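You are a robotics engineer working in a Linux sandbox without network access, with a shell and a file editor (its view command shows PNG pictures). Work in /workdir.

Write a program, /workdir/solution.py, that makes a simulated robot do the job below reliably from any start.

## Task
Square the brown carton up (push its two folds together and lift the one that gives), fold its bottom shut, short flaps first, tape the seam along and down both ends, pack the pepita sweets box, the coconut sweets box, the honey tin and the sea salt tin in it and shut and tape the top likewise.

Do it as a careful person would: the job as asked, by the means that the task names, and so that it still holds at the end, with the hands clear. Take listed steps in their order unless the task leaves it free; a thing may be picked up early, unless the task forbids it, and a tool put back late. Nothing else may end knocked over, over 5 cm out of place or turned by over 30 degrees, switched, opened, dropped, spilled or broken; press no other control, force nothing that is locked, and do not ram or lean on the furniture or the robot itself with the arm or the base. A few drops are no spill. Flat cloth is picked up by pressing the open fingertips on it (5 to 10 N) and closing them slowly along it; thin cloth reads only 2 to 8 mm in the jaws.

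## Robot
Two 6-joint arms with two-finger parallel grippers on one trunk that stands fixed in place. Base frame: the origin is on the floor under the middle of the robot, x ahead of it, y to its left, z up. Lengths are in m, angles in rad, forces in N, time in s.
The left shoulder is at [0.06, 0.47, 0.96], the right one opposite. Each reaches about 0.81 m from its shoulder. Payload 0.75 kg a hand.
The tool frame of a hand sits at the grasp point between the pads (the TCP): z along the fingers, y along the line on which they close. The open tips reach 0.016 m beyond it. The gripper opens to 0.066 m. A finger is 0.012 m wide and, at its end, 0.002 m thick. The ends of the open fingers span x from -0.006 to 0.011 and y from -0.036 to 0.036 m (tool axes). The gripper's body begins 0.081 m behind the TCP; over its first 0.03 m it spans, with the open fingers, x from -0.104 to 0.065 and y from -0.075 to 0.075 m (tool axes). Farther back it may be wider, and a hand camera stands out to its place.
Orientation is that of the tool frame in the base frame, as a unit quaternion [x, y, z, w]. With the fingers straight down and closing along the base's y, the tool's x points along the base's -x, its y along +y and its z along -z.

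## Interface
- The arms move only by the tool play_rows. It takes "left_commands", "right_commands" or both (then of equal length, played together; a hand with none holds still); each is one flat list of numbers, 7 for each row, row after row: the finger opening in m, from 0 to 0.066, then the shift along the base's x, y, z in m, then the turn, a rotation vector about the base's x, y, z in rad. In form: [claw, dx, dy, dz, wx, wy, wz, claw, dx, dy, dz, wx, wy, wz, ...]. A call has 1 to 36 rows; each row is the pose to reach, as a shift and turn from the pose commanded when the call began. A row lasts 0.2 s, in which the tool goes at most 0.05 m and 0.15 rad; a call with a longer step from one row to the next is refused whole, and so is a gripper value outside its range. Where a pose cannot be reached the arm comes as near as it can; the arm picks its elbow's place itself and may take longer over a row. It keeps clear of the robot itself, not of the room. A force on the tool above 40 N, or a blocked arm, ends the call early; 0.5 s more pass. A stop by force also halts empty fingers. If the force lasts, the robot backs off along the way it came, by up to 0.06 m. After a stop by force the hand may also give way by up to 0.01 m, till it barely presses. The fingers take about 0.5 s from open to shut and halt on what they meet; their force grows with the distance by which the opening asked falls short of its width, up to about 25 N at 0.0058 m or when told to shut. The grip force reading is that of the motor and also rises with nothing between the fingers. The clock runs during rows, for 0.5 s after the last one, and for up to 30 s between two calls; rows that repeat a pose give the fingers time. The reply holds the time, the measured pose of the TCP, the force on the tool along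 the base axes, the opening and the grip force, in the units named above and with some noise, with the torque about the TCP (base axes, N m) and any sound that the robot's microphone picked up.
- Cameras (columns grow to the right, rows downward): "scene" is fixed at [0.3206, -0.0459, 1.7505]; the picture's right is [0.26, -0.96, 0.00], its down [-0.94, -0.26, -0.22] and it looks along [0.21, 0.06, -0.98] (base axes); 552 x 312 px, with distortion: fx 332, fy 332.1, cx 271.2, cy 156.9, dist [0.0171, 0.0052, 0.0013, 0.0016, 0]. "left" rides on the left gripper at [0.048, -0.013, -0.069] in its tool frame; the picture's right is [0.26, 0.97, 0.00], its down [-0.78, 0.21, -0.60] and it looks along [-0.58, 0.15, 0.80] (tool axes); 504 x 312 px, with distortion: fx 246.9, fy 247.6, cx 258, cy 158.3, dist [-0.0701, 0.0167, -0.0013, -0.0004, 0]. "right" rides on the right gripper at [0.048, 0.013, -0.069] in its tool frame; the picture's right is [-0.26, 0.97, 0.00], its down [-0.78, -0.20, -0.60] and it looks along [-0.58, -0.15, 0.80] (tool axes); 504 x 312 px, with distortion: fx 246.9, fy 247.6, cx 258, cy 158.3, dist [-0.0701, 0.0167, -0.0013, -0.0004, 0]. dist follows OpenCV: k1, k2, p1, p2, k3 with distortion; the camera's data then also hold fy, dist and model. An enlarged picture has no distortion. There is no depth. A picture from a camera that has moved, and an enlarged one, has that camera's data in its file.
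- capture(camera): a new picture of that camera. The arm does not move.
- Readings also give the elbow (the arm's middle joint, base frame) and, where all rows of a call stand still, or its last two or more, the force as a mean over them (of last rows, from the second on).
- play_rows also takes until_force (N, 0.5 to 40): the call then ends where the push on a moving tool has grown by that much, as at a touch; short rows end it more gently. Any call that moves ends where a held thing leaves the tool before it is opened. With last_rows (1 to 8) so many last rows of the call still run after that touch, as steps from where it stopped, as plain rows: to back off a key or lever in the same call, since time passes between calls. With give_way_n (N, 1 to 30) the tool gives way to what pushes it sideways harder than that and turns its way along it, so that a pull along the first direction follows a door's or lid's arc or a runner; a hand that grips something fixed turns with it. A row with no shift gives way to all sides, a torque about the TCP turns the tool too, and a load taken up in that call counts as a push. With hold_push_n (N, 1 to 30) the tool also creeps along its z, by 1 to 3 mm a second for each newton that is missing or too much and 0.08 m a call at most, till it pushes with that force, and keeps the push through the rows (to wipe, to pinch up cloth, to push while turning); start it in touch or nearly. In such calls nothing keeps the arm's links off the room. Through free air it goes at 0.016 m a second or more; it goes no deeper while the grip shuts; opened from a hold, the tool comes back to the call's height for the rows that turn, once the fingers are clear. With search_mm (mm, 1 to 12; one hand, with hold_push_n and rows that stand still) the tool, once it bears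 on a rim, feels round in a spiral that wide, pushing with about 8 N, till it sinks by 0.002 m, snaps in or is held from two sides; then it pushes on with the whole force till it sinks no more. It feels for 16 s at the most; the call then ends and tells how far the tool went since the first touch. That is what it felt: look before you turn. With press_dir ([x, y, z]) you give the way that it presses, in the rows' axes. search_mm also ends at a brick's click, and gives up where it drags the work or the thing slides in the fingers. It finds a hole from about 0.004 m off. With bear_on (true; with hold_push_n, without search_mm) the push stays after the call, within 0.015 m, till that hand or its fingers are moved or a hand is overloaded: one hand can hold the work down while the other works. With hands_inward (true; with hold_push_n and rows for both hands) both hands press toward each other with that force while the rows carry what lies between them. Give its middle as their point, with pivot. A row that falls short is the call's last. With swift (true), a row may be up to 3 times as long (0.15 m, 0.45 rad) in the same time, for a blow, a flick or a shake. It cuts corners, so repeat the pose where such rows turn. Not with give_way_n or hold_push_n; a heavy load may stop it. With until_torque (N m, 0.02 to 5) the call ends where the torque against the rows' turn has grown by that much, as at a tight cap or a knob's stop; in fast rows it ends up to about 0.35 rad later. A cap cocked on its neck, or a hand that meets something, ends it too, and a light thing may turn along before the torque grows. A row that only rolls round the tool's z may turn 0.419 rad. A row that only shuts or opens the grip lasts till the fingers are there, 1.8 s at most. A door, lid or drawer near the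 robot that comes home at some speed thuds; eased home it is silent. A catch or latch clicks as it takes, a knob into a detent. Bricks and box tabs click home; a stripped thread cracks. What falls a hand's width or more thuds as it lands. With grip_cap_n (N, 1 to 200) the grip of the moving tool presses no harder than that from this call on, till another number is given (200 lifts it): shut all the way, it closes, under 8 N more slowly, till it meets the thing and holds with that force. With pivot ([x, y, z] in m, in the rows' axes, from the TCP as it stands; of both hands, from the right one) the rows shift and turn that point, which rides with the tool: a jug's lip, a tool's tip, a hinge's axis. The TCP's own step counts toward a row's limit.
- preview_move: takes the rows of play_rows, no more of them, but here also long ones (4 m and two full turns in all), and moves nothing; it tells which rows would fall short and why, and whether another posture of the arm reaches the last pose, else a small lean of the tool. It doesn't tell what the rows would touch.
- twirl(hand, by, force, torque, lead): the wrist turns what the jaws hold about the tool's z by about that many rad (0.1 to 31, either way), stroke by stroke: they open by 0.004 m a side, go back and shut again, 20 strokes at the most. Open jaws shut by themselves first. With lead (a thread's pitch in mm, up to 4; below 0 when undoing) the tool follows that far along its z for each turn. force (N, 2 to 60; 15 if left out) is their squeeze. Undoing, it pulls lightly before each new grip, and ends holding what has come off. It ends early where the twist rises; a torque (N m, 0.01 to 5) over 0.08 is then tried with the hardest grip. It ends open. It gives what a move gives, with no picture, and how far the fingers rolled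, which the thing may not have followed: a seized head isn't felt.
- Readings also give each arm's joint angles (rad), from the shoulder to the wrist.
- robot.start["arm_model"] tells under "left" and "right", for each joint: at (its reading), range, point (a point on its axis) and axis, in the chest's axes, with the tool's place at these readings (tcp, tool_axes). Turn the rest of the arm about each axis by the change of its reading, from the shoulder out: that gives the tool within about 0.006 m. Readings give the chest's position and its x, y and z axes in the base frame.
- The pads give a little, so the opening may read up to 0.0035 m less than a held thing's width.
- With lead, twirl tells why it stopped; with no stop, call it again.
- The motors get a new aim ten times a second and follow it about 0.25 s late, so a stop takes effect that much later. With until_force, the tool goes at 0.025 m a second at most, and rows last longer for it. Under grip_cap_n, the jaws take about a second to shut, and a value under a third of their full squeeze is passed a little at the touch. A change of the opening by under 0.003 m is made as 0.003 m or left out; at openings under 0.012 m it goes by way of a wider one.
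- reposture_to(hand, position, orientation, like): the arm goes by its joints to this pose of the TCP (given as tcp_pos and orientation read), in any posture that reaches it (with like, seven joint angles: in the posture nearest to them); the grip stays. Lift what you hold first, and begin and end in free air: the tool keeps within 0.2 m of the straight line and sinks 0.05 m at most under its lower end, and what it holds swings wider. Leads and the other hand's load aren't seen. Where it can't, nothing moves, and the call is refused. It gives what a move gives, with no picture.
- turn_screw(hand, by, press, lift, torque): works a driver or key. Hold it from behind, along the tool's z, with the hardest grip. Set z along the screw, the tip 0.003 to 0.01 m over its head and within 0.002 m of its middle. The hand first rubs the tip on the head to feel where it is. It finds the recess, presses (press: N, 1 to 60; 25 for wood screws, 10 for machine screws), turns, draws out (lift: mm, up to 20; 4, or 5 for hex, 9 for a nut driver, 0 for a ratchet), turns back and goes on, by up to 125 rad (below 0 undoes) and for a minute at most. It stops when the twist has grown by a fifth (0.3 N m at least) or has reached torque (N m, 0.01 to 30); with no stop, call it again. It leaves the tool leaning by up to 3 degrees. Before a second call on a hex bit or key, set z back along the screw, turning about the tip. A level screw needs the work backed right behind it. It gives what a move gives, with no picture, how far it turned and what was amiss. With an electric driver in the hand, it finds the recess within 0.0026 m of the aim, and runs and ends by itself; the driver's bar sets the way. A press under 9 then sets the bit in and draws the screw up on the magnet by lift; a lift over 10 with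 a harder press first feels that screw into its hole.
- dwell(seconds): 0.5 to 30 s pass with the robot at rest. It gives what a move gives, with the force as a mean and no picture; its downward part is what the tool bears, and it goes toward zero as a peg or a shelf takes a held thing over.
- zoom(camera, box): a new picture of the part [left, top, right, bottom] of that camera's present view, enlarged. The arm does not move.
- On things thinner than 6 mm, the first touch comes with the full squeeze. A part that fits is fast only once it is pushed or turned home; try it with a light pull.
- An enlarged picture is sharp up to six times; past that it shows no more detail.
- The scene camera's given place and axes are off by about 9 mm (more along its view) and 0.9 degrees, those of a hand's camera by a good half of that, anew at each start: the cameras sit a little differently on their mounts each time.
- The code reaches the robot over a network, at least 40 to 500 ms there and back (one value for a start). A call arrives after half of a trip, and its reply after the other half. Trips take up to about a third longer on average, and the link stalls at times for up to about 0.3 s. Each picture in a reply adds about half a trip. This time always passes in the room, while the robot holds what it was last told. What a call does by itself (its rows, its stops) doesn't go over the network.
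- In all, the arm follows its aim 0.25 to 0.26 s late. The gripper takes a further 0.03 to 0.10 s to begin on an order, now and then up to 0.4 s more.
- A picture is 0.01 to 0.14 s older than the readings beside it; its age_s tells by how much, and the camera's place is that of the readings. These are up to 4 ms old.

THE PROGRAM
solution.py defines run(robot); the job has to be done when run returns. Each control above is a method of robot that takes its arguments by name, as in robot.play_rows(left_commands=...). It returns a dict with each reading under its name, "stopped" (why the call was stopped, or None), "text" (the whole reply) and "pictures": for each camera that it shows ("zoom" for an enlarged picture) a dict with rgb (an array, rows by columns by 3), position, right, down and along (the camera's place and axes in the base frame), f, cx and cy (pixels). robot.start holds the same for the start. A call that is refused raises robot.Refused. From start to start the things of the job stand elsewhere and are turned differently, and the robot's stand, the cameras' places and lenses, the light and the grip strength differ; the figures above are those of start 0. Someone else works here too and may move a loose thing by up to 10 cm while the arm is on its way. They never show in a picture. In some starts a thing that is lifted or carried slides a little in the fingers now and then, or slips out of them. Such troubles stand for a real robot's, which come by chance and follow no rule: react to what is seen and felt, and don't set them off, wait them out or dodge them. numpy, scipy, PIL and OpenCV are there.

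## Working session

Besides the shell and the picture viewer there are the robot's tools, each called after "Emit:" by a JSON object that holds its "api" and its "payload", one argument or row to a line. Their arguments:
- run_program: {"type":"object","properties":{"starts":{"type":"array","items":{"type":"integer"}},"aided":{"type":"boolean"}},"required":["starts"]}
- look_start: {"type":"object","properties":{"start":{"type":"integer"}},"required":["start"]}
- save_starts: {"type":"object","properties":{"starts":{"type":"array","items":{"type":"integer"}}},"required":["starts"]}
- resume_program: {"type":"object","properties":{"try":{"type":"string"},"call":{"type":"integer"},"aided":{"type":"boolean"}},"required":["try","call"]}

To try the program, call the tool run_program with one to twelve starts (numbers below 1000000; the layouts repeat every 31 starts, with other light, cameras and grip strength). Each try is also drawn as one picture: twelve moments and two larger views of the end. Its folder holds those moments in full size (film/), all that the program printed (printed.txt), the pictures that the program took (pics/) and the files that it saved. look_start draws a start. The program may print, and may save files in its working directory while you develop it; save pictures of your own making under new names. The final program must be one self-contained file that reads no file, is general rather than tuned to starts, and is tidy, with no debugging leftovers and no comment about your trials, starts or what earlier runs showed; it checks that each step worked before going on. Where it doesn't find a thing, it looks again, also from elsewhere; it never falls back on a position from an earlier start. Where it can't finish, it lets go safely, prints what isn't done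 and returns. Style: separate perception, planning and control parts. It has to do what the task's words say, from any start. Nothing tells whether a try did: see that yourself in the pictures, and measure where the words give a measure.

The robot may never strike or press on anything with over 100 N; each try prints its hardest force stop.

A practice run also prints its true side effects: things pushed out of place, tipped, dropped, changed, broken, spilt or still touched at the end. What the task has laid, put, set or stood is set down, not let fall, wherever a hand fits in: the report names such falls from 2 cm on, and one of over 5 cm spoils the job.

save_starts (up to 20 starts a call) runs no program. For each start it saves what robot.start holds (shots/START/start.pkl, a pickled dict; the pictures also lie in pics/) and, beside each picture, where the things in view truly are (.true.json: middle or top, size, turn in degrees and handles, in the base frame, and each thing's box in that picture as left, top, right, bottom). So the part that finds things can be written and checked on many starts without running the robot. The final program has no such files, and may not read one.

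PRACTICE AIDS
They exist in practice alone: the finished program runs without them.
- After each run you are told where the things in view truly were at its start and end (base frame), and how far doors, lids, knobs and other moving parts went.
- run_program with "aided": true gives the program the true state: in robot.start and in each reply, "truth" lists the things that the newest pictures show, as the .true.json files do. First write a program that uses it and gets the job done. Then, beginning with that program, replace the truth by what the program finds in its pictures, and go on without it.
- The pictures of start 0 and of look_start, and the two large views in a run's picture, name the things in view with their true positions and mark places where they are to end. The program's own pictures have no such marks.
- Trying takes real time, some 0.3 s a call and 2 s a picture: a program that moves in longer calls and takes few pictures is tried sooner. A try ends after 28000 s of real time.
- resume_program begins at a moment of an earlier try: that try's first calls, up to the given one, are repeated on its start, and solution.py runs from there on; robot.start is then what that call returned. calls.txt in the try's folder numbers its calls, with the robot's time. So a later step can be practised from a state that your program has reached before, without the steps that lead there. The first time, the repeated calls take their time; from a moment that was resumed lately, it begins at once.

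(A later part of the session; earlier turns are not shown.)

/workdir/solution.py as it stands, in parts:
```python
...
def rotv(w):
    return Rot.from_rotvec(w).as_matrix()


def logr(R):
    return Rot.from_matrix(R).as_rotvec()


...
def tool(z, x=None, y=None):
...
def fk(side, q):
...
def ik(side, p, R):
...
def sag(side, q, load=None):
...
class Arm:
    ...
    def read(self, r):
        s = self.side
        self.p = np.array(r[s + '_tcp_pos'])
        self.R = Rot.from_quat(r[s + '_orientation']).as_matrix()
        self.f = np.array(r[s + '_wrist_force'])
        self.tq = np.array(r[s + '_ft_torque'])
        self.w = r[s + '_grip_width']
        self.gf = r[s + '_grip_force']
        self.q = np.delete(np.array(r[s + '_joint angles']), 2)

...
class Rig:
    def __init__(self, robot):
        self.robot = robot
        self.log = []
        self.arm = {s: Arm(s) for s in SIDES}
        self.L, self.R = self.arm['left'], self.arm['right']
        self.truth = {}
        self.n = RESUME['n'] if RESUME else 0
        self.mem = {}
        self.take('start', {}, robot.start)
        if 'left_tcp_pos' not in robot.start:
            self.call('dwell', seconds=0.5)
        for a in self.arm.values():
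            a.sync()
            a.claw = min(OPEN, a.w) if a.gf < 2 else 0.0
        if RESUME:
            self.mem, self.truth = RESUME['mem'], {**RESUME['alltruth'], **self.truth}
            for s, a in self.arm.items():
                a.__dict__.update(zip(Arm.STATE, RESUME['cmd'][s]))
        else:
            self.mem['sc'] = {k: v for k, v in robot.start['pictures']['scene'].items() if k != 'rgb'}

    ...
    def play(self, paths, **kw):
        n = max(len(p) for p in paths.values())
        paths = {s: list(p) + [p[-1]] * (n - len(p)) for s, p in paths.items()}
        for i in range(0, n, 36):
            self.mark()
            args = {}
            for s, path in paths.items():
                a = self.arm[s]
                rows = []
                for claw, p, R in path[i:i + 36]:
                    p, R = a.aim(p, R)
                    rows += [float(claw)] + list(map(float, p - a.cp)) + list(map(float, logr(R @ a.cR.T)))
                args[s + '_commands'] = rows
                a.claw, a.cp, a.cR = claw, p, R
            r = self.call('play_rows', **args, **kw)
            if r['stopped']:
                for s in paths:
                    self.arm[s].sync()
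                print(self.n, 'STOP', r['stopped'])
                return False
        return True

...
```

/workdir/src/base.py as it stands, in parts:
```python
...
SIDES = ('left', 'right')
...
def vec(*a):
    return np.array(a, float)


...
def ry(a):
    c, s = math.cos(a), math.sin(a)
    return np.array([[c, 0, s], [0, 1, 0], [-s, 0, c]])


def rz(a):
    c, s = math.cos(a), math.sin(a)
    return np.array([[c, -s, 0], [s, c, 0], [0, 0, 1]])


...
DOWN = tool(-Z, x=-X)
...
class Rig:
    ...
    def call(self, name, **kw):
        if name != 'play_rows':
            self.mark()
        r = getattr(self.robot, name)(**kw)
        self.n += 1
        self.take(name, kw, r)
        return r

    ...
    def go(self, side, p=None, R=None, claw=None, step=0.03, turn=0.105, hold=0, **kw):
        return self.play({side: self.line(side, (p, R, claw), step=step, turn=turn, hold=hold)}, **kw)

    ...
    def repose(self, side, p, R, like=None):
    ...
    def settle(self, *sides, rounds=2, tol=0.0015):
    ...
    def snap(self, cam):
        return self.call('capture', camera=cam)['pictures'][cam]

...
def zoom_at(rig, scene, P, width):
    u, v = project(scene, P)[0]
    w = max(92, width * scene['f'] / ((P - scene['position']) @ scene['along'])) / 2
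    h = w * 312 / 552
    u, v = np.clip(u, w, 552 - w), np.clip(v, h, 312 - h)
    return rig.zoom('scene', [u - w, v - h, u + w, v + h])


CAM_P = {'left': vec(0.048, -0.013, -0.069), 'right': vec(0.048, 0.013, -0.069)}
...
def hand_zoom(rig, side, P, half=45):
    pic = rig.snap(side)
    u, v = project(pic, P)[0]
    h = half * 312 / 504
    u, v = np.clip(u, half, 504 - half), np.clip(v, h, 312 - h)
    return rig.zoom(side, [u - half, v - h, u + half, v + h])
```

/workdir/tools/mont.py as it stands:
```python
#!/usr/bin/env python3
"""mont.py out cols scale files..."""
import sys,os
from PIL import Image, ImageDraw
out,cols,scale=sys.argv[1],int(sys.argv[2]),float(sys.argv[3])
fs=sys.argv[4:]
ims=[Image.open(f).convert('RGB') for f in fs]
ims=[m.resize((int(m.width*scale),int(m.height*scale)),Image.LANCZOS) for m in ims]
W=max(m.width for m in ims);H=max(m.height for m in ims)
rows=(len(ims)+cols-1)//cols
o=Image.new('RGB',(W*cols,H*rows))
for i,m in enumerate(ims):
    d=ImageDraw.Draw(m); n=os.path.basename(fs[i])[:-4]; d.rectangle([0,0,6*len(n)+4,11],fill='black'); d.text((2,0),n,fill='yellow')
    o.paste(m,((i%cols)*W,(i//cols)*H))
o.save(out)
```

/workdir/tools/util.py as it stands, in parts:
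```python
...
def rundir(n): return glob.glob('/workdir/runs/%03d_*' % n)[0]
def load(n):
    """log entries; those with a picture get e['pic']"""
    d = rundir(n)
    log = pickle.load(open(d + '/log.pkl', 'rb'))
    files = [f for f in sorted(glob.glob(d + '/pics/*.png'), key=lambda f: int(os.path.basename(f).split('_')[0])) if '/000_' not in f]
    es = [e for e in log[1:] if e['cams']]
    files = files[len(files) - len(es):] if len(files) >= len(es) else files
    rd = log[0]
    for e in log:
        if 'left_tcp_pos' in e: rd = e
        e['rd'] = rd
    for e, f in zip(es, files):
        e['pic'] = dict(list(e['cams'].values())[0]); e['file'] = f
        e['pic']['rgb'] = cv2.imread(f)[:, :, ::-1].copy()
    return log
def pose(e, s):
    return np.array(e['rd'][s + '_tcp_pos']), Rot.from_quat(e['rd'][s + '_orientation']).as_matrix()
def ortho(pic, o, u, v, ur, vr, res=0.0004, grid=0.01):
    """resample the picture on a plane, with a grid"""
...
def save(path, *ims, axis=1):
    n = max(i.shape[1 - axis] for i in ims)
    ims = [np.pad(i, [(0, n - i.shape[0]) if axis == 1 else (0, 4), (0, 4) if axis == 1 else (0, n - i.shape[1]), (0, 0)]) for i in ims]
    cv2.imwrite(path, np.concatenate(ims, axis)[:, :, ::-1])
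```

View /tmp/a.png

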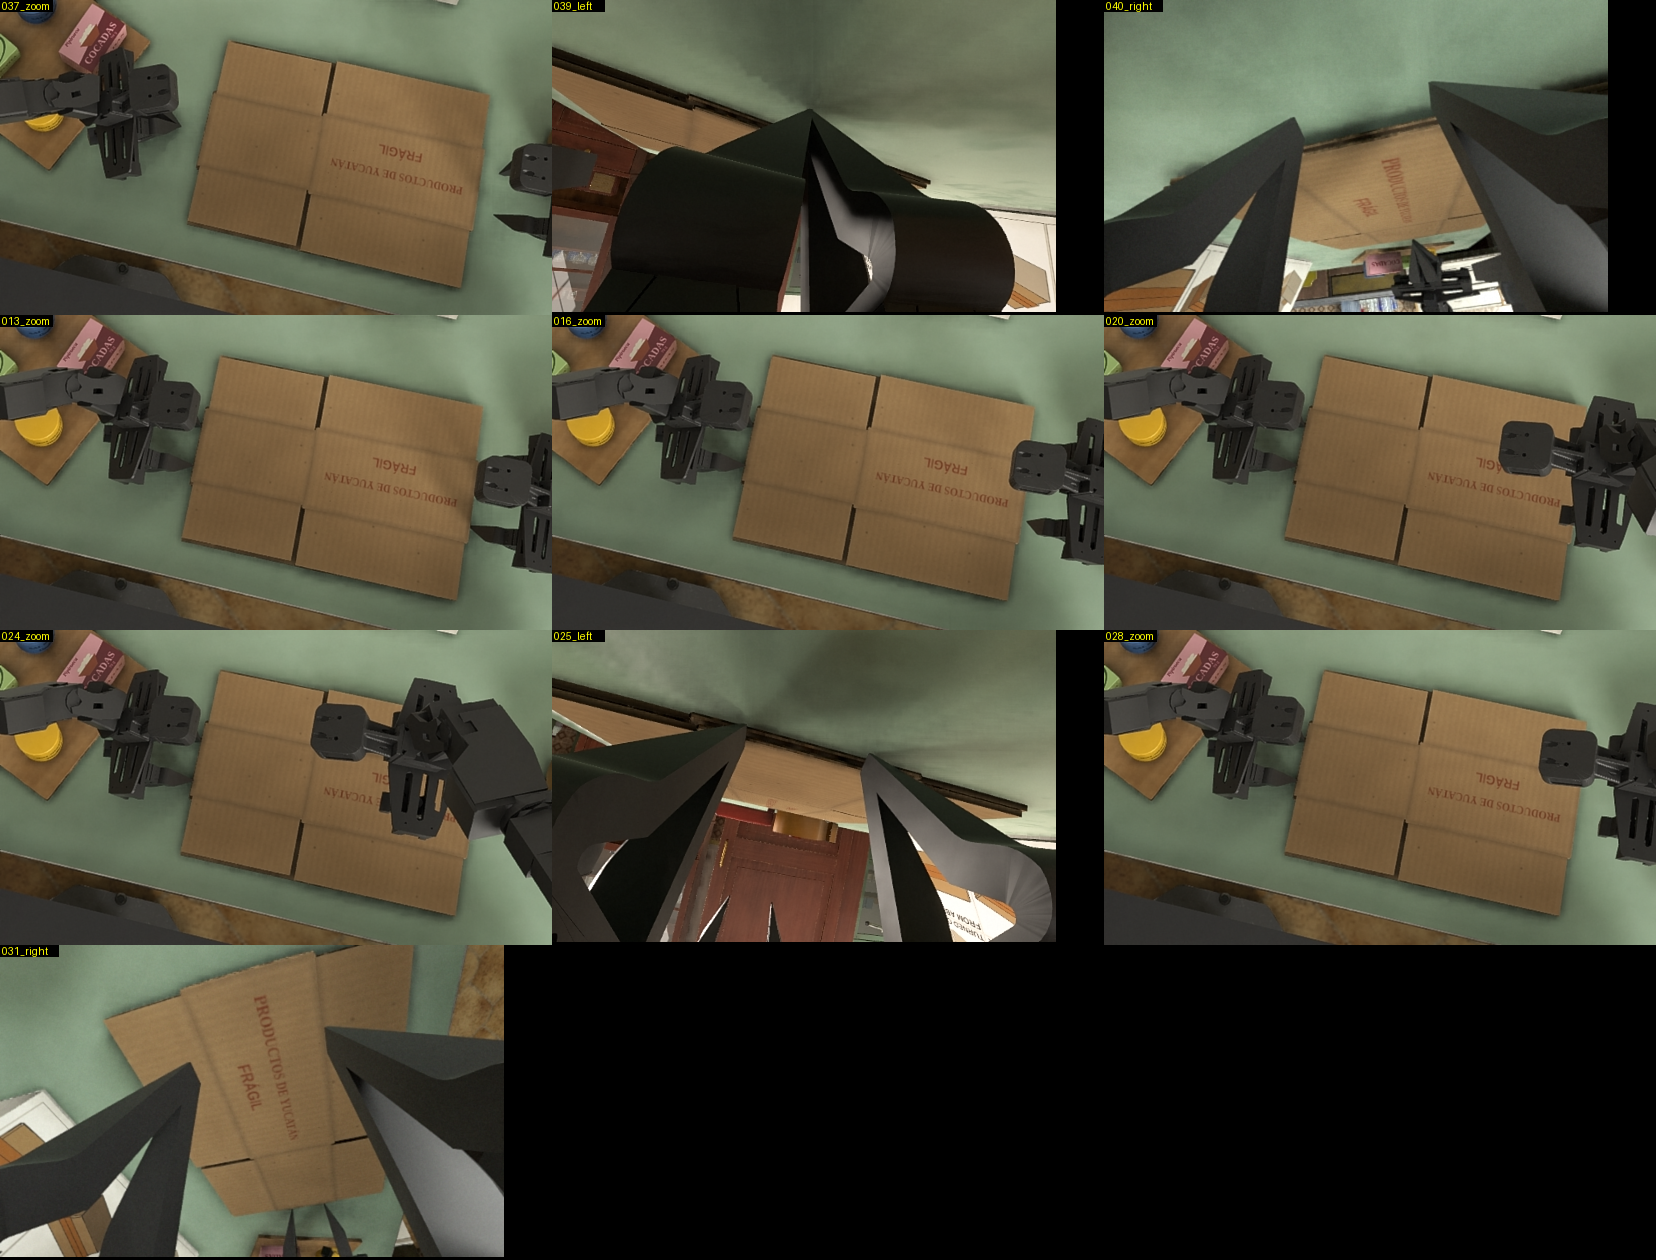

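```bash
cd /workdir && p=runs/003_start8/pics; tools/mont.py /tmp/a.png 3 1 $p/001_zoom.png $p/002_zoom.png $p/004_right.png $p/005_zoom.png $p/007_right.png $p/008_zoom.png $p/011_right.png $p/012_zoom.png $p/015_zoom.png
```

```text
(no output)
```

View /tmp/a.png

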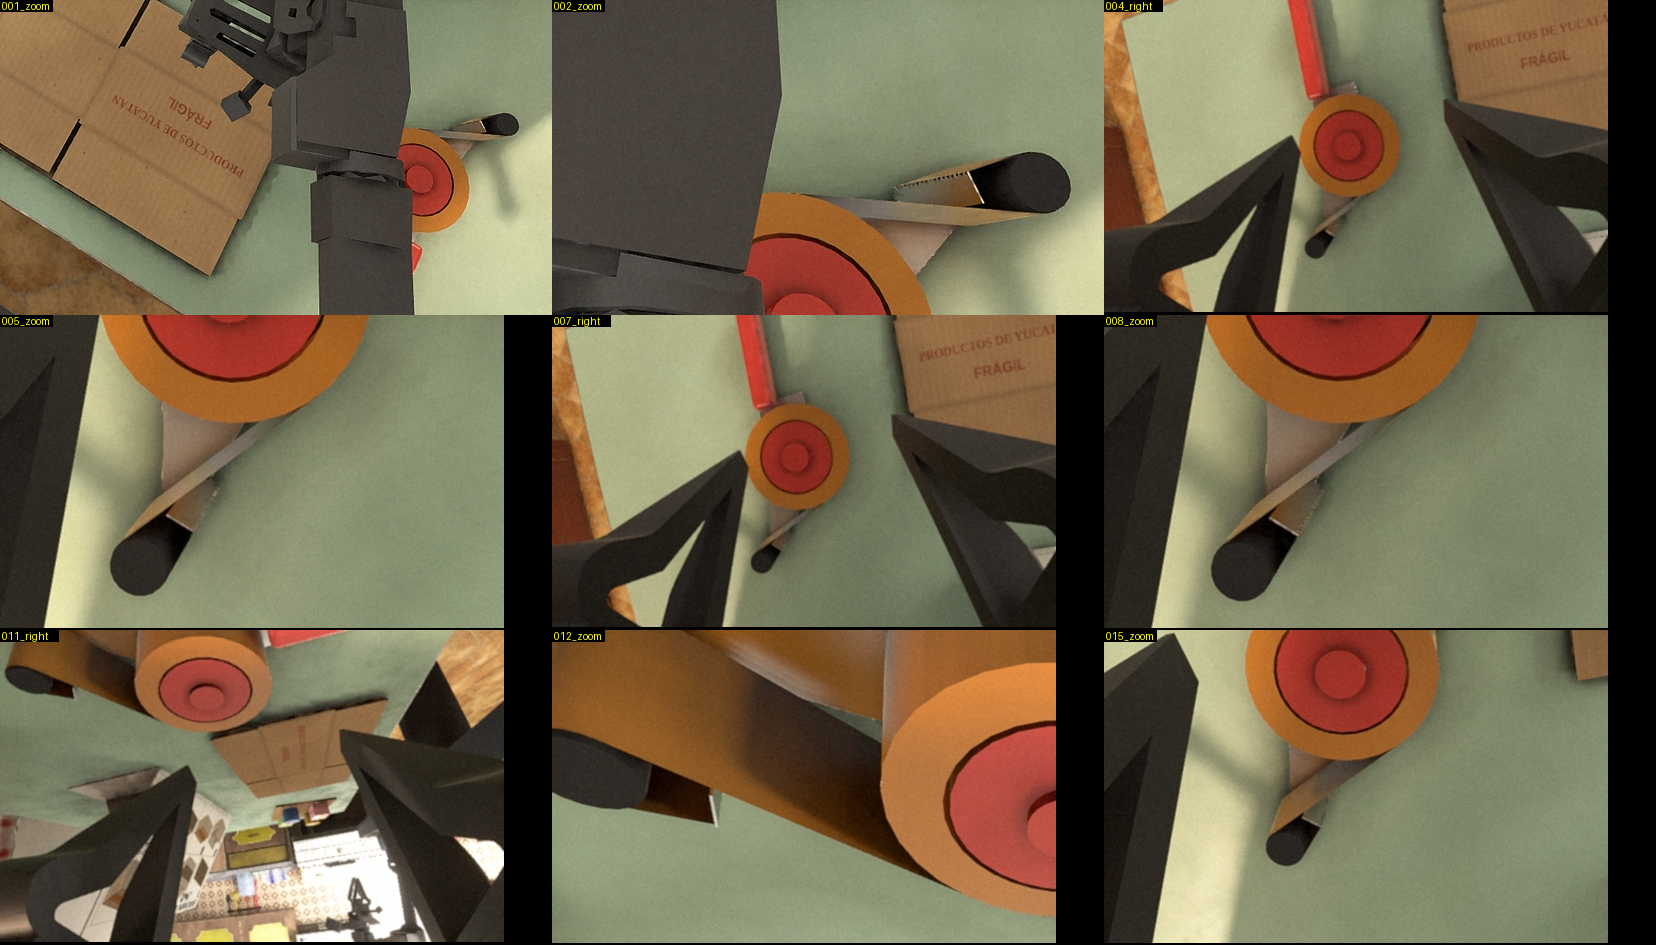

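```bash
cd /workdir && cat > exp/e8.py <<'EOF'

def gunframe(rig):
    t = rig.truth['red tape gun']
    return np.array(t['centre']), rz(math.radians(t['yaw'])), np.array(t['handles'][0])

def gs(rig):
    t = rig.truth['red tape gun']
    print(rig.n, t['centre'], t['yaw'], t['tilt'], t['handles'], rig.R.p, rig.R.f, rig.R.tq, rig.R.w, {k: v for k, v in t.items() if k not in ('centre', 'yaw', 'tilt', 'handles', 'name', 'size', 'box', 'foot_top_z')})

def main(rig):
    sc = rig.mem['sc']
    for s in SIDES: rig.repose(s, rig.arm[s].p + Z * 0.01, DOWN)
    g, G, h = gunframe(rig)
    rig.mem['gun0'] = g, G, h
    zoom_at(rig, sc, g, 0.62)
    R = G @ ry(-0.6) @ DOWN
    R = G @ ry(0.45) @ DOWN
    for x, d in ((0.13, 0.19), (-0.06, 0.2)):
        cam = g + G @ vec(x, 0, d)
        rig.go('right', cam - R @ CAM_P['right'], R); rig.snap('right')
        if x > 0: hand_zoom(rig, 'right', g + G @ vec(x, 0, 0.02), 80)
    R = G @ ry(-0.3) @ DOWN
    p = h + G @ vec(0.025, 0, 0)
    rig.go('right', p - R[:, 2] * 0.06, R); rig.settle('right')
    rig.go('right', p, step=0.012); rig.settle('right'); gs(rig)
    rig.go('right', claw=0.0, hold=3); gs(rig)
    rig.snap('right')
    for i in range(3):
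        rig.go('right', rig.R.gp + Z * 0.02, step=0.005); gs(rig)
    rig.call('dwell', seconds=3); gs(rig)
    rig.snap('right')
EOF
tools/mk exp/e8.py
```

```text
(no output)
```

Emit:
{"api": "run_program", "payload": {
  "starts": [3],
  "aided": true
}}

```text
start 3: the program crashed; ended at 2 s after 3 calls; force stops 0; side effects: none; picture: runs/016_start3/film.png
truly, at the start (base frame, m): brown carton middle [0.478, -0.071, 0.732], turned -83.0 degrees; pepita sweets box middle [0.519, 0.236, 0.753], turned 77.0 degrees; brown carton inside top [0.434, -0.077, 0.803], turned -83.0 degrees; coconut sweets box middle [0.63, 0.325, 0.758], turned 85.0 degrees; honey tin middle [0.614, 0.221, 0.759], turned 81.0 degrees; sea salt tin middle [0.535, 0.339, 0.759], turned 81.0 degrees; brown carton front bottom flap middle [0.392, -0.082, 0.732], turned to 0.0 degrees (shut 90.0, open 0.0); brown carton back bottom flap middle [0.409, -0.221, 0.741], turned to 0.0 degrees (shut 90.0, open 0.0); brown carton left bottom flap middle [0.392, -0.052, 0.738], turned to 0.0 degrees (shut 90.0, open 0.0); brown carton back wall middle [0.495, -0.21, 0.741], turned to 178.0 degrees (shut 90.0, open 0.0); brown carton left wall middle [0.474, -0.041, 0.738], turned to 2.0 degrees (shut 90.0, open 0.0); brown carton left top flap middle [0.556, -0.031, 0.738], turned to 0.0 degrees (shut 90.0, open 0.0); brown carton front top flap middle [0.564, -0.061, 0.732], turned to 0.0 degrees (shut 90.0, open 0.0); brown carton back top flap middle [0.581, -0.2, 0.741], turned to 0.0 degrees (shut 90.0, open 0.0); parts board middle [0.574, 0.278, 0.734], turned 81.0 degrees; red tape gun middle [0.572, -0.459, 0.759], turned 6.0 degrees
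truly, at the end (base frame, m): brown carton middle [0.478, -0.071, 0.732], turned -83.0 degrees; pepita sweets box middle [0.519, 0.236, 0.753], turned 77.0 degrees; brown carton inside top [0.434, -0.077, 0.803], turned -83.0 degrees; coconut sweets box middle [0.63, 0.325, 0.758], turned 85.0 degrees; honey tin middle [0.614, 0.221, 0.759], turned 81.0 degrees; sea salt tin middle [0.535, 0.339, 0.759], turned 81.0 degrees; brown carton front bottom flap middle [0.392, -0.082, 0.732], turned to 0.0 degrees (shut 90.0, open 0.0); brown carton back bottom flap middle [0.409, -0.221, 0.741], turned to 0.0 degrees (shut 90.0, open 0.0); brown carton left bottom flap middle [0.392, -0.052, 0.738], turned to 0.0 degrees (shut 90.0, open 0.0); brown carton back wall middle [0.495, -0.21, 0.741], turned to 178.0 degrees (shut 90.0, open 0.0); brown carton left wall middle [0.474, -0.041, 0.738], turned to 2.0 degrees (shut 90.0, open 0.0); brown carton left top flap middle [0.556, -0.031, 0.738], turned to 0.0 degrees (shut 90.0, open 0.0); brown carton front top flap middle [0.564, -0.061, 0.732], turned to 0.0 degrees (shut 90.0, open 0.0); brown carton back top flap middle [0.581, -0.2, 0.741], turned to 0.0 degrees (shut 90.0, open 0.0); parts board middle [0.574, 0.278, 0.734], turned 81.0 degrees; red tape gun middle [0.572, -0.459, 0.759], turned 6.0 degrees
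truly, parts that move: brown carton front bottom flap turns from 90 (shut) to 0 (open) degrees: 0 at the start, 0 to 0 on the way, 0 at the end; brown carton back bottom flap turns from 90 (shut) to 0 (open) degrees: 0 at the start, 0 to 0 on the way, 0 at the end; brown carton left bottom flap turns from 90 (shut) to 0 (open) degrees: 0 at the start, 0 to 0 on the way, 0 at the end; brown carton back wall turns from 90 (shut) to 0 (open) degrees: 178 at the start, 178 to 178 on the way, 178 at the end; brown carton left wall turns from 90 (shut) to 0 (open) degrees: 2 at the start, 2 to 2 on the way, 2 at the end; brown carton left top flap turns from 90 (shut) to 0 (open) degrees: 0 at the start, 0 to 0 on the way, 0 at the end; brown carton front top flap turns from 90 (shut) to 0 (open) degrees: 0 at the start, 0 to 0 on the way, 0 at the end; brown carton back top flap turns from 90 (shut) to 0 (open) degrees: 0 at the start, 0 to 0 on the way, 0 at the end
Traceback (most recent call last):
  File "solution.py", line 329, in run
    main(rig)
    ~~~~^^^^^
  File "solution.py", line 359, in main
    rig.go('right', cam - R @ CAM_P['right'], R); rig.snap('right')
    ~~~~~~^^^^^^^^^^^^^^^^^^^^^^^^^^^^^^^^^^^^^^
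  File "solution.py", line 243, in go
    return self.play({side: self.line(side, (p, R, claw), step=step, turn=turn, hold=hold)}, **kw)
           ~~~~~~~~~^^^^^^^^^^^^^^^^^^^^^^^^^^^^^^^^^^^^^^^^^^^^^^^^^^^^^^^^^^^^^^^^^^^^^^^^^^^^^^
  File "solution.py", line 215, in play
    p, R = a.aim(p, R)
           ~~~~~^^^^^^
  File "solution.py", line 146, in aim
    q = self.solve(p, R)
  File "solution.py", line 139, in solve
    raise ValueError('%s out of reach %s' % (self.side, p))
ValueError: right out of reach [ 0.5759 -0.3141  0.913 ]
```

```bash
cd /workdir && cat > tools/dry <<'EOF'
#!/usr/bin/env python3
"""dry START | dry run:call  -- run solution.py on a kinematic mock (catches reach/python errors)"""
import sys, pickle, runpy, os, io, contextlib
exec(open('/workdir/tools/util.py').read())
a = sys.argv[1]
class Mock:
    class Refused(Exception): pass
    def __init__(s):
        if ':' in a:
            run_, n = map(int, a.split(':'))
            log = load(run_); e = [e for e in log if e['n'] == n][0]
            st = int(rundir(run_).split('start')[-1])
            s.r = dict(e['rd']); s.r['truth'] = list(e['alltruth'].values()) if 'alltruth' in e else []
        else:
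            st = int(a)
        s0 = pickle.load(open('/workdir/shots/%d/start.pkl' % (st if os.path.exists('/workdir/shots/%d' % st) else 0), 'rb'))
        if ':' not in a:
            s.r = dict(s0); s.r['truth'] = json.load(open('/workdir/shots/%d/pics/000_scene.true.json' % st))['things']
        s.pics = s0['pictures']; s.r['pictures'] = s.pics; s.r['stopped'] = None
        s.start = dict(s.r); s.t = 0; s.n = 0
        s.c = {k: (np.array(s.r[k + '_tcp_pos']), Rot.from_quat(s.r[k + '_orientation']).as_matrix()) for k in SIDES}
        if ':' in a and 'cmd' in e: s.c = {k: e['cmd'][k][1:3] for k in SIDES}
    def put(s, k, p, R, like=None):
        q0 = np.delete(s.r[k + '_joint angles'] if like is None else like, 2)
        qs = ik(k, p, R)
        if not qs: print('MOCK unreachable command', k, p, file=sys.stderr); return
        q = min(qs, key=lambda v: abs(v - q0).sum()); q = q + sag(k, q)
        p2, R2 = fk(k, q)[:2]
        s.r[k + '_tcp_pos'], s.r[k + '_orientation'], s.r[k + '_joint angles'] = p2, Rot.from_matrix(R2).as_quat(), np.insert(q, 2, 0)
    def out(s, **p):
        s.n += 1
        return {**s.r, 'pictures': p}
    def play_rows(s, **kw):
        for k in SIDES:
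            if k + '_commands' in kw:
                rows = np.reshape(kw[k + '_commands'], (-1, 7)); p0, R0 = s.c[k]; prev = np.zeros(7); m = 3 if kw.get('swift') else 1
                for r in rows:
                    if np.linalg.norm((r - prev)[1:4]) > 0.05 * m or np.linalg.norm(logr(rotv(r[4:]) @ rotv(prev[4:]).T)) > 0.15 * m: print('MOCK long row in call', s.n + 1, k, r - prev, file=sys.stderr)
                    prev = r; s.c[k] = p0 + r[1:4], rotv(r[4:]) @ R0; s.put(k, *s.c[k]); s.r[k + '_grip_width'] = r[0]
        s.t += 0.5 + 0.2 * len(rows)
        return s.out()
    def reposture_to(s, hand, position, orientation, like=None):
        s.c[hand] = np.array(position), Rot.from_quat(orientation).as_matrix(); s.put(hand, *s.c[hand], like); s.t += 2; return s.out()
    def dwell(s, seconds): s.t += seconds; return s.out()
    def capture(s, camera): s.t += 1; return s.out(**{camera: s.pics[camera]})
    def zoom(s, camera, box): s.t += 1; return s.out(zoom=s.pics[camera])
os.makedirs('/tmp/dry', exist_ok=True); os.chdir('/tmp/dry')
m = Mock()
with contextlib.redirect_stdout(sys.stdout if len(sys.argv) > 2 else io.StringIO()):
    runpy.run_path('/workdir/solution.py')['run'](m)
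print('dry ok: %d calls, %.0f s' % (m.n, m.t))
EOF
chmod +x tools/dry
python3 - <<'EOF'
s=open('/workdir/exp/e8.py').read()
s=s.replace("""    R = G @ ry(-0.6) @ DOWN
    R = G @ ry(0.45) @ DOWN
    for x, d in ((0.13, 0.19), (-0.06, 0.2)):""","""    R = G @ tool(vec(0.45, -0.45, -0.8), x=-Y)
    for x, d in ((0.1, 0.17), (-0.06, 0.2)):""")
open('/workdir/exp/e8.py','w').write(s)
EOF
tools/mk exp/e8.py && tools/dry 3
```

```text
dry ok: 22 calls, 33 s
```

Emit:
{"api": "run_program", "payload": {
  "starts": [3],
  "aided": true
}}

```text
start 3: the program ran to its end; ended at 25 s after 20 calls; force stops 0; side effects: pc gun is still touched; picture: runs/017_start3/film.png
truly, at the start (base frame, m): brown carton middle [0.478, -0.071, 0.732], turned -83.0 degrees; pepita sweets box middle [0.519, 0.236, 0.753], turned 77.0 degrees; brown carton inside top [0.434, -0.077, 0.803], turned -83.0 degrees; coconut sweets box middle [0.63, 0.325, 0.758], turned 85.0 degrees; honey tin middle [0.614, 0.221, 0.759], turned 81.0 degrees; sea salt tin middle [0.535, 0.339, 0.759], turned 81.0 degrees; brown carton front bottom flap middle [0.392, -0.082, 0.732], turned to 0.0 degrees (shut 90.0, open 0.0); brown carton back bottom flap middle [0.409, -0.221, 0.741], turned to 0.0 degrees (shut 90.0, open 0.0); brown carton left bottom flap middle [0.392, -0.052, 0.738], turned to 0.0 degrees (shut 90.0, open 0.0); brown carton back wall middle [0.495, -0.21, 0.741], turned to 178.0 degrees (shut 90.0, open 0.0); brown carton left wall middle [0.474, -0.041, 0.738], turned to 2.0 degrees (shut 90.0, open 0.0); brown carton left top flap middle [0.556, -0.031, 0.738], turned to 0.0 degrees (shut 90.0, open 0.0); brown carton front top flap middle [0.564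, -0.061, 0.732], turned to 0.0 degrees (shut 90.0, open 0.0); brown carton back top flap middle [0.581, -0.2, 0.741], turned to 0.0 degrees (shut 90.0, open 0.0); parts board middle [0.574, 0.278, 0.734], turned 81.0 degrees; red tape gun middle [0.572, -0.459, 0.759], turned 6.0 degrees
truly, at the end (base frame, m): brown carton middle [0.478, -0.071, 0.732], turned -83.0 degrees; pepita sweets box middle [0.519, 0.236, 0.753], turned 77.0 degrees; brown carton inside top [0.434, -0.077, 0.803], turned -83.0 degrees; coconut sweets box middle [0.63, 0.325, 0.758], turned 85.0 degrees; honey tin middle [0.614, 0.221, 0.759], turned 81.0 degrees; sea salt tin middle [0.535, 0.339, 0.759], turned 81.0 degrees; red tape gun middle [0.568, -0.456, 0.795], turned 8.0 degrees; brown carton right wall middle [0.499, -0.24, 0.734], turned to 2.0 degrees (shut 90.0, open 0.0); brown carton right top flap middle [0.581, -0.23, 0.734], turned to -0.0 degrees (shut 90.0, open 0.0); brown carton back wall middle [0.495, -0.21, 0.741], turned to 178.0 degrees (shut 90.0, open 0.0); brown carton back bottom flap middle [0.409, -0.221, 0.741], turned to 0.0 degrees (shut 90.0, open 0.0); brown carton back top flap middle [0.581, -0.2, 0.741], turned to 0.0 degrees (shut 90.0, open 0.0); parts board middle [0.574, 0.278, 0.734], turned 81.0 degrees; brown carton front bottom flap middle [0.392, -0.082, 0.732], turned to 0.0 degrees (shut 90.0, open 0.0); brown carton front top flap middle [0.564, -0.061, 0.732], turned to 0.0 degrees (shut 90.0, open 0.0); brown carton left bottom flap middle [0.392, -0.052, 0.738], turned to 0.0 degrees (shut 90.0, open 0.0)
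truly, parts that move: brown carton front bottom flap turns from 90 (shut) to 0 (open) degrees: 0 at the start, 0 to 0 on the way, 0 at the end; brown carton back bottom flap turns from 90 (shut) to 0 (open) degrees: 0 at the start, 0 to 0 on the way, 0 at the end; brown carton left bottom flap turns from 90 (shut) to 0 (open) degrees: 0 at the start, 0 to 0 on the way, 0 at the end; brown carton back wall turns from 90 (shut) to 0 (open) degrees: 178 at the start, 178 to 178 on the way, 178 at the end; brown carton left wall turns from 90 (shut) to 0 (open) degrees: 2 at the start, 2 to 2 on the way, 2 at the end; brown carton left top flap turns from 90 (shut) to 0 (open) degrees: 0 at the start, 0 to 0 on the way, 0 at the end; brown carton front top flap turns from 90 (shut) to 0 (open) degrees: 0 at the start, 0 to 0 on the way, 0 at the end; brown carton back top flap turns from 90 (shut) to 0 (open) degrees: 0 at the start, 0 to 0 on the way, 0 at the end
13 [0.572, -0.459, 0.759] 6.0 0 [[0.481, -0.487, 0.759]] [ 0.5069 -0.4837  0.7582] [ 2.3 -0.4 -1.5] [-0.04 -0.01  0.02] 0.0659 {}
14 [0.572, -0.458, 0.759] 7.0 0 [[0.481, -0.486, 0.759]] [ 0.506  -0.4829  0.758 ] [ 0.1 -0.4  0.7] [-0.15  0.19 -0.08] 0.0216 {}
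16 [0.568, -0.457, 0.769] 7.0 4 [[0.477, -0.485, 0.775]] [ 0.5021 -0.4824  0.7728] [ 1.5 -0.5 -5.2] [-0.16  0.17 -0.01] 0.0216 {}
17 [0.567, -0.456, 0.781] 8.0 9 [[0.477, -0.486, 0.795]] [ 0.5005 -0.4828  0.7913] [ 0.2  0.  -5.9] [-0.12  0.3   0.01] 0.0216 {}
18 [0.567, -0.456, 0.794] 8.0 14 [[0.479, -0.486, 0.817]] [ 0.5011 -0.4828  0.8109] [ 0.5  0.5 -5.3] [-0.15  0.29  0.  ] 0.0216 {}
19 [0.568, -0.456, 0.795] 8.0 15 [[0.481, -0.485, 0.819]] [ 0.502  -0.4828  0.8128] [ 0.2  0.  -4.5] [-0.15  0.27  0.02] 0.0216 {}
```

```bash
cd /workdir && tools/last 3 1
```

```text
runs/017_start3
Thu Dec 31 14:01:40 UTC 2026
```

View /tmp/a.png

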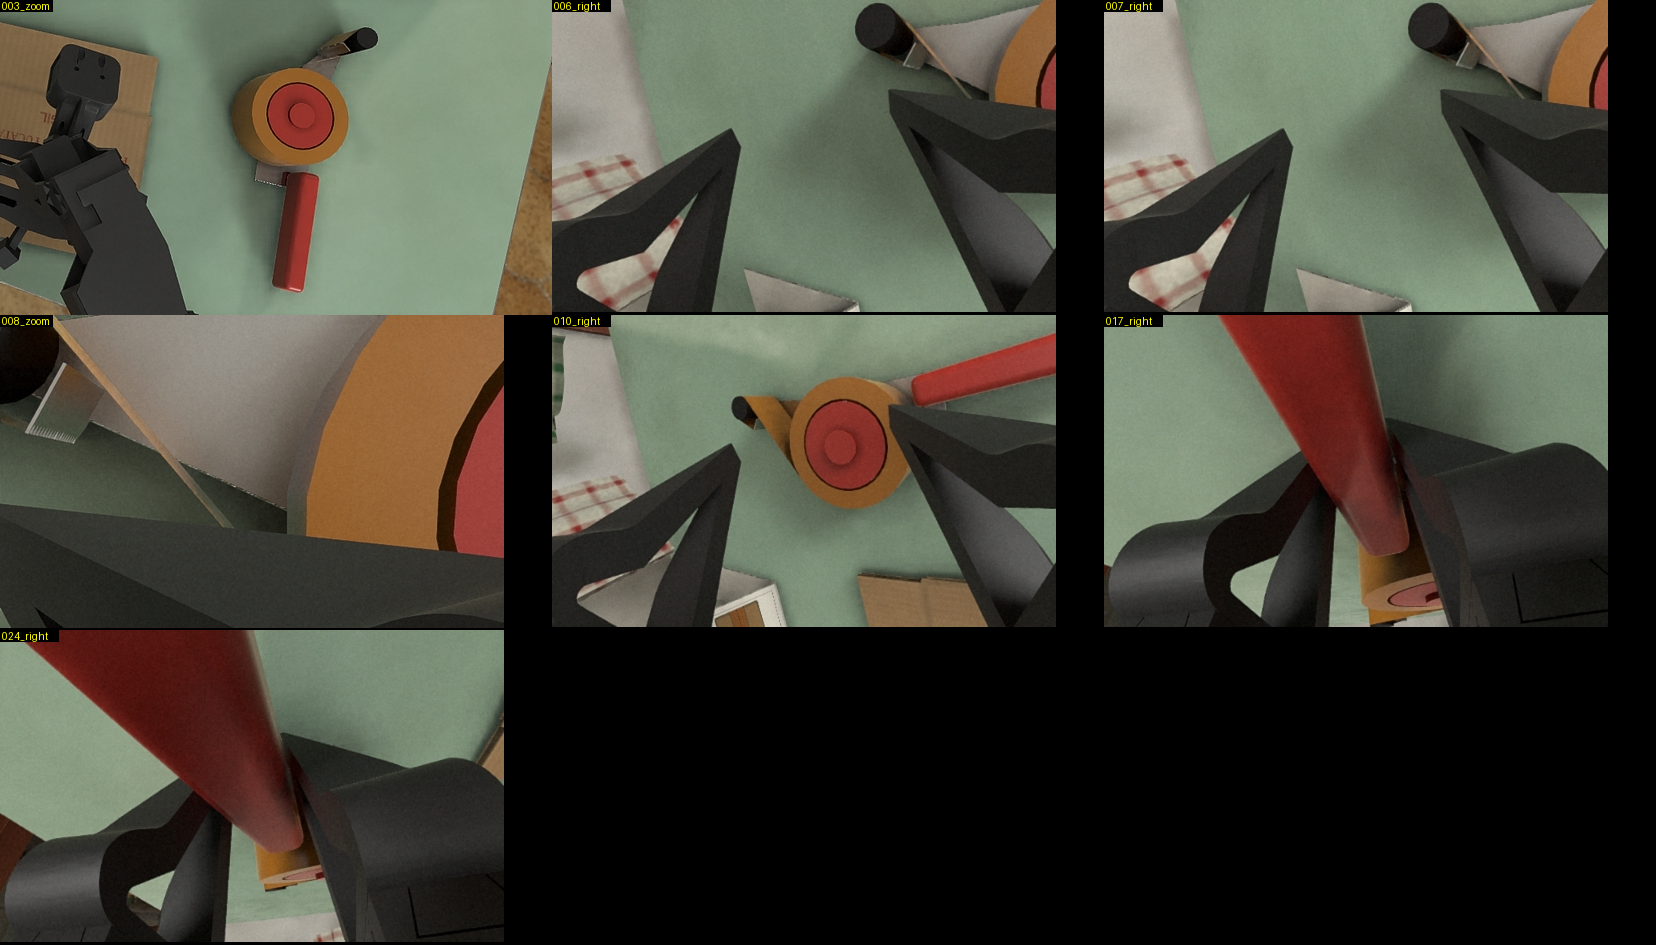

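```bash
cd /workdir && cat > /tmp/o.py <<'EOF'
exec(open('tools/util.py').read())
log=load(17)
es=[e for e in log if 'pic' in e]
g=vec(0.572,-0.459,0.759);G=rz(math.radians(6))
print([(e['n'],e['file']) for e in es])
a=ortho(es[0]['pic'],g+Z*0.024,G[:,0],G[:,1],(-0.17,0.17),(-0.08,0.08),0.0003)
b=ortho(es[0]['pic'],g+Z*0.012,G[:,0],G[:,1],(-0.17,0.17),(-0.08,0.02),0.0003)
c=ortho(es[1]['pic'],g+Z*0.024,G[:,0],G[:,1],(-0.17,0.17),(-0.06,0.05),0.0003)
save('/tmp/a.png',a,b,c,axis=0)
EOF
python3 /tmp/o.py
```

```text
[(3, '/workdir/runs/017_start3/pics/003_zoom.png'), (5, '/workdir/runs/017_start3/pics/006_right.png'), (6, '/workdir/runs/017_start3/pics/007_right.png'), (7, '/workdir/runs/017_start3/pics/008_zoom.png'), (9, '/workdir/runs/017_start3/pics/010_right.png'), (15, '/workdir/runs/017_start3/pics/017_right.png'), (20, '/workdir/runs/017_start3/pics/024_right.png')]
```

View /tmp/a.png

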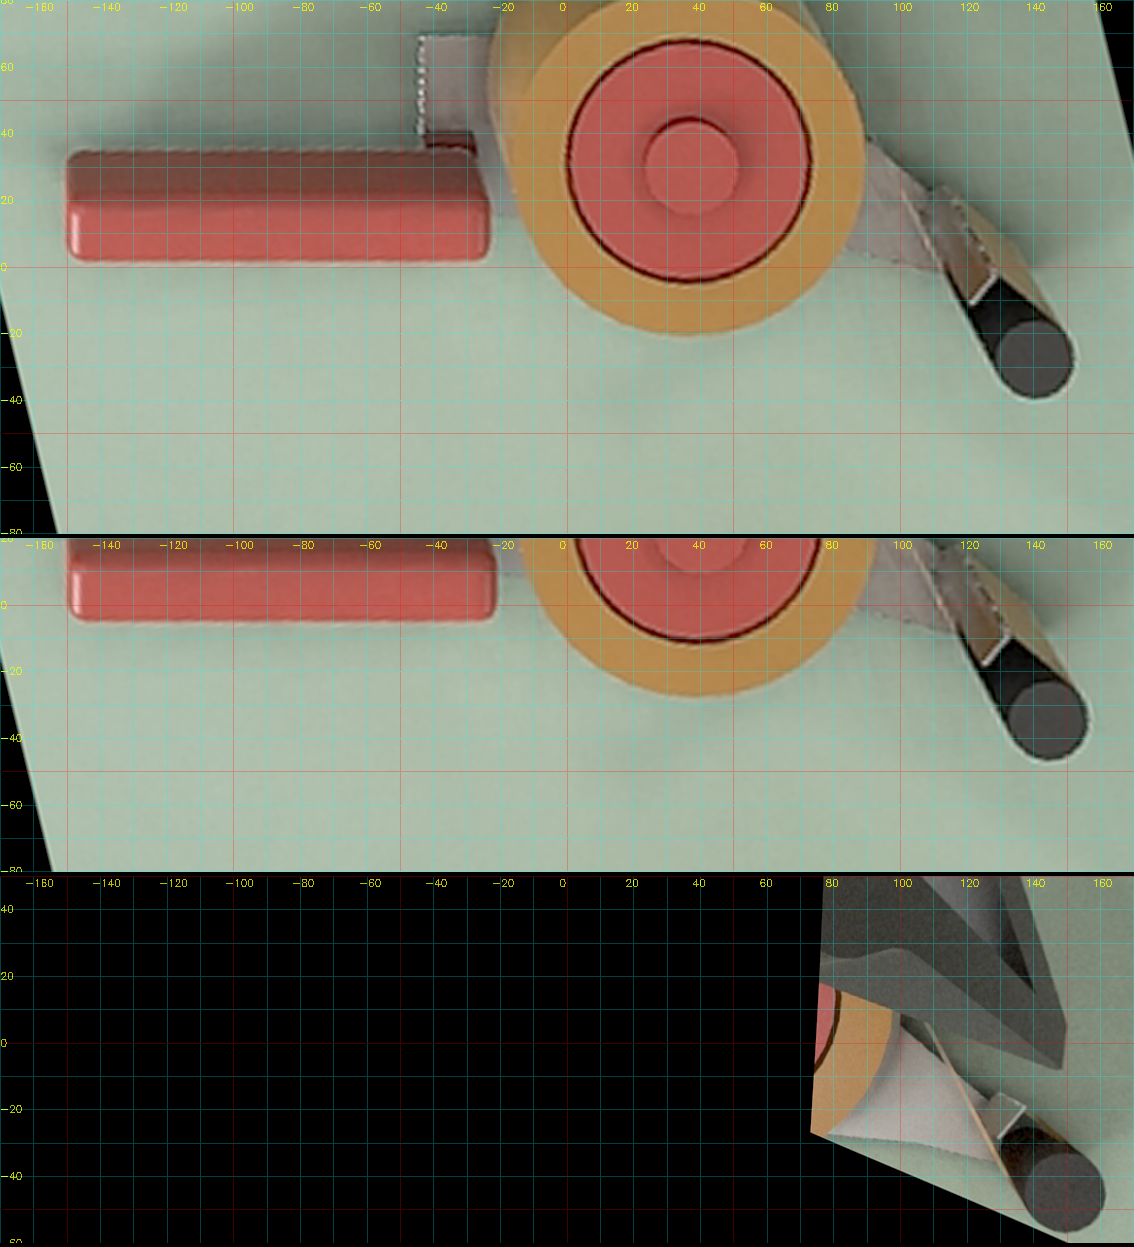

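```bash
cd /workdir
cat > exp/g.py <<'EOF'

ROLLER = vec(0.1415, -0.0505, 0.0)

def gunframe(rig):
    t = rig.truth['red tape gun']
    return np.array(t['centre']), rz(math.radians(t['yaw'])), np.array(t['handles'][0])

def frame(rig):
    t = rig.truth['brown carton']
    c = np.array(t['centre']); c[2] = 0.73
    return c, rz(math.radians(t['yaw'] + 90))

def gs(rig, tag=''):
    t = rig.truth['red tape gun']; a = rig.R
    v = a.R.T @ (np.array(t['centre']) - t['handles'][0])
    print(rig.n, tag, t['centre'], t['tilt'], 'pitch %.0f roll %.0f' % (math.degrees(math.atan2(-v[0], v[2])), math.degrees(math.asin(v[1] / np.linalg.norm(v))) - 11), np.round((a.p - a.gp) * 1000), a.f, a.tq, a.w)

def gun_hand(rig, roller, G):
    """tool pose for a roller position and gun orientation"""
    p, R = rig.mem['grip']
    return roller + G @ (p - ROLLER), G @ R

def gun_R(T, pitch):
    x = -T * math.cos(pitch) - Z * math.sin(pitch); z = np.cross(Z, T)
    return np.column_stack([x, np.cross(z, x), z])

def gun_path(rig, *goals, step=0.02, turn=0.09):
    p, R = rig.mem['grip']
    G0 = rig.R.gR @ R.T; r0 = rig.R.gp - G0 @ (p - ROLLER)
    out = []
    for r1, G1 in goals:
        G1 = G0 if G1 is None else G1
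        w = logr(G1 @ G0.T)
        k = max(1, math.ceil(np.linalg.norm(r1 - r0) / step), math.ceil(np.linalg.norm(w) / turn))
        out += [(0.0,) + gun_hand(rig, r0 + (r1 - r0) * i / k, rotv(w * i / k) @ G0) for i in range(1, k + 1)]
        r0, G0 = r1, G1
    return out

def gun_go(rig, r, G=None, **kw):
    return rig.play({'right': gun_path(rig, (r, G), **kw)})
EOF
cat > exp/e9.py <<'EOF'

def main(rig):
    sc = rig.mem['sc']
    for s in SIDES: rig.repose(s, rig.arm[s].p + Z * 0.01, DOWN)
    g, G, h = gunframe(rig)
    c, C = frame(rig)
    rig.mem['gun0'] = g, G, h
    rig.mem['grip'] = gp, gR = vec(-0.045, -0.018, -0.002), ry(-0.75) @ DOWN
    p, R = g + G @ gp, G @ gR
    rig.go('right', p + Z * 0.08, R, 0.05); rig.settle('right')
    rig.go('right', p, step=0.012); rig.settle('right'); gs(rig)
    rig.go('right', claw=0.0, hold=3); gs(rig)
    rig.R.load = (0.4, gR.T @ (vec(0.02, 0, 0) - gp))
    for i in range(3):
        rig.go('right', rig.R.gp + Z * 0.03, step=0.008); gs(rig)
    rig.call('dwell', seconds=3); gs(rig)
    T = -C[:, 0]
    r = c + C @ vec(0.08, -0.08, 0.012 + 0.012)
    gun_go(rig, r + vec(0, -0.15, 0.12), gun_R(T, 0.8)); gs(rig)
    zoom_at(rig, sc, rig.R.p, 0.7); rig.snap('right'); gs(rig)
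EOF
tools/mk exp/e9.py exp/g.py && tools/dry 3
```

```text
Traceback (most recent call last):
  File "/workdir/tools/dry", line 50, in <module>
    runpy.run_path('/workdir/solution.py')['run'](m)
    ~~~~~~~~~~~~~~~~~~~~~~~~~~~~~~~~~~~~~~~~~~~~~^^^
  File "/workdir/solution.py", line 329, in run
    main(rig)
    ~~~~^^^^^
  File "/workdir/solution.py", line 389, in main
    rig.go('right', p + Z * 0.08, R, 0.05); rig.settle('right')
    ~~~~~~^^^^^^^^^^^^^^^^^^^^^^^^^^^^^^^^
  File "/workdir/solution.py", line 243, in go
    return self.play({side: self.line(side, (p, R, claw), step=step, turn=turn, hold=hold)}, **kw)
           ~~~~~~~~~^^^^^^^^^^^^^^^^^^^^^^^^^^^^^^^^^^^^^^^^^^^^^^^^^^^^^^^^^^^^^^^^^^^^^^^^^^^^^^
  File "/workdir/solution.py", line 215, in play
    p, R = a.aim(p, R)
           ~~~~~^^^^^^
  File "/workdir/solution.py", line 146, in aim
    q = self.solve(p, R)
  File "/workdir/solution.py", line 142, in solve
    raise ValueError('%s joint limit %s from %s' % (self.side, q, self.gq))
ValueError: right joint limit [ 0.0018  0.2836  2.1678  1.6325  0.0634 -1.7044] from [ 0.0815  0.2395  2.159   0.0906  0.1006 -0.0942]
```

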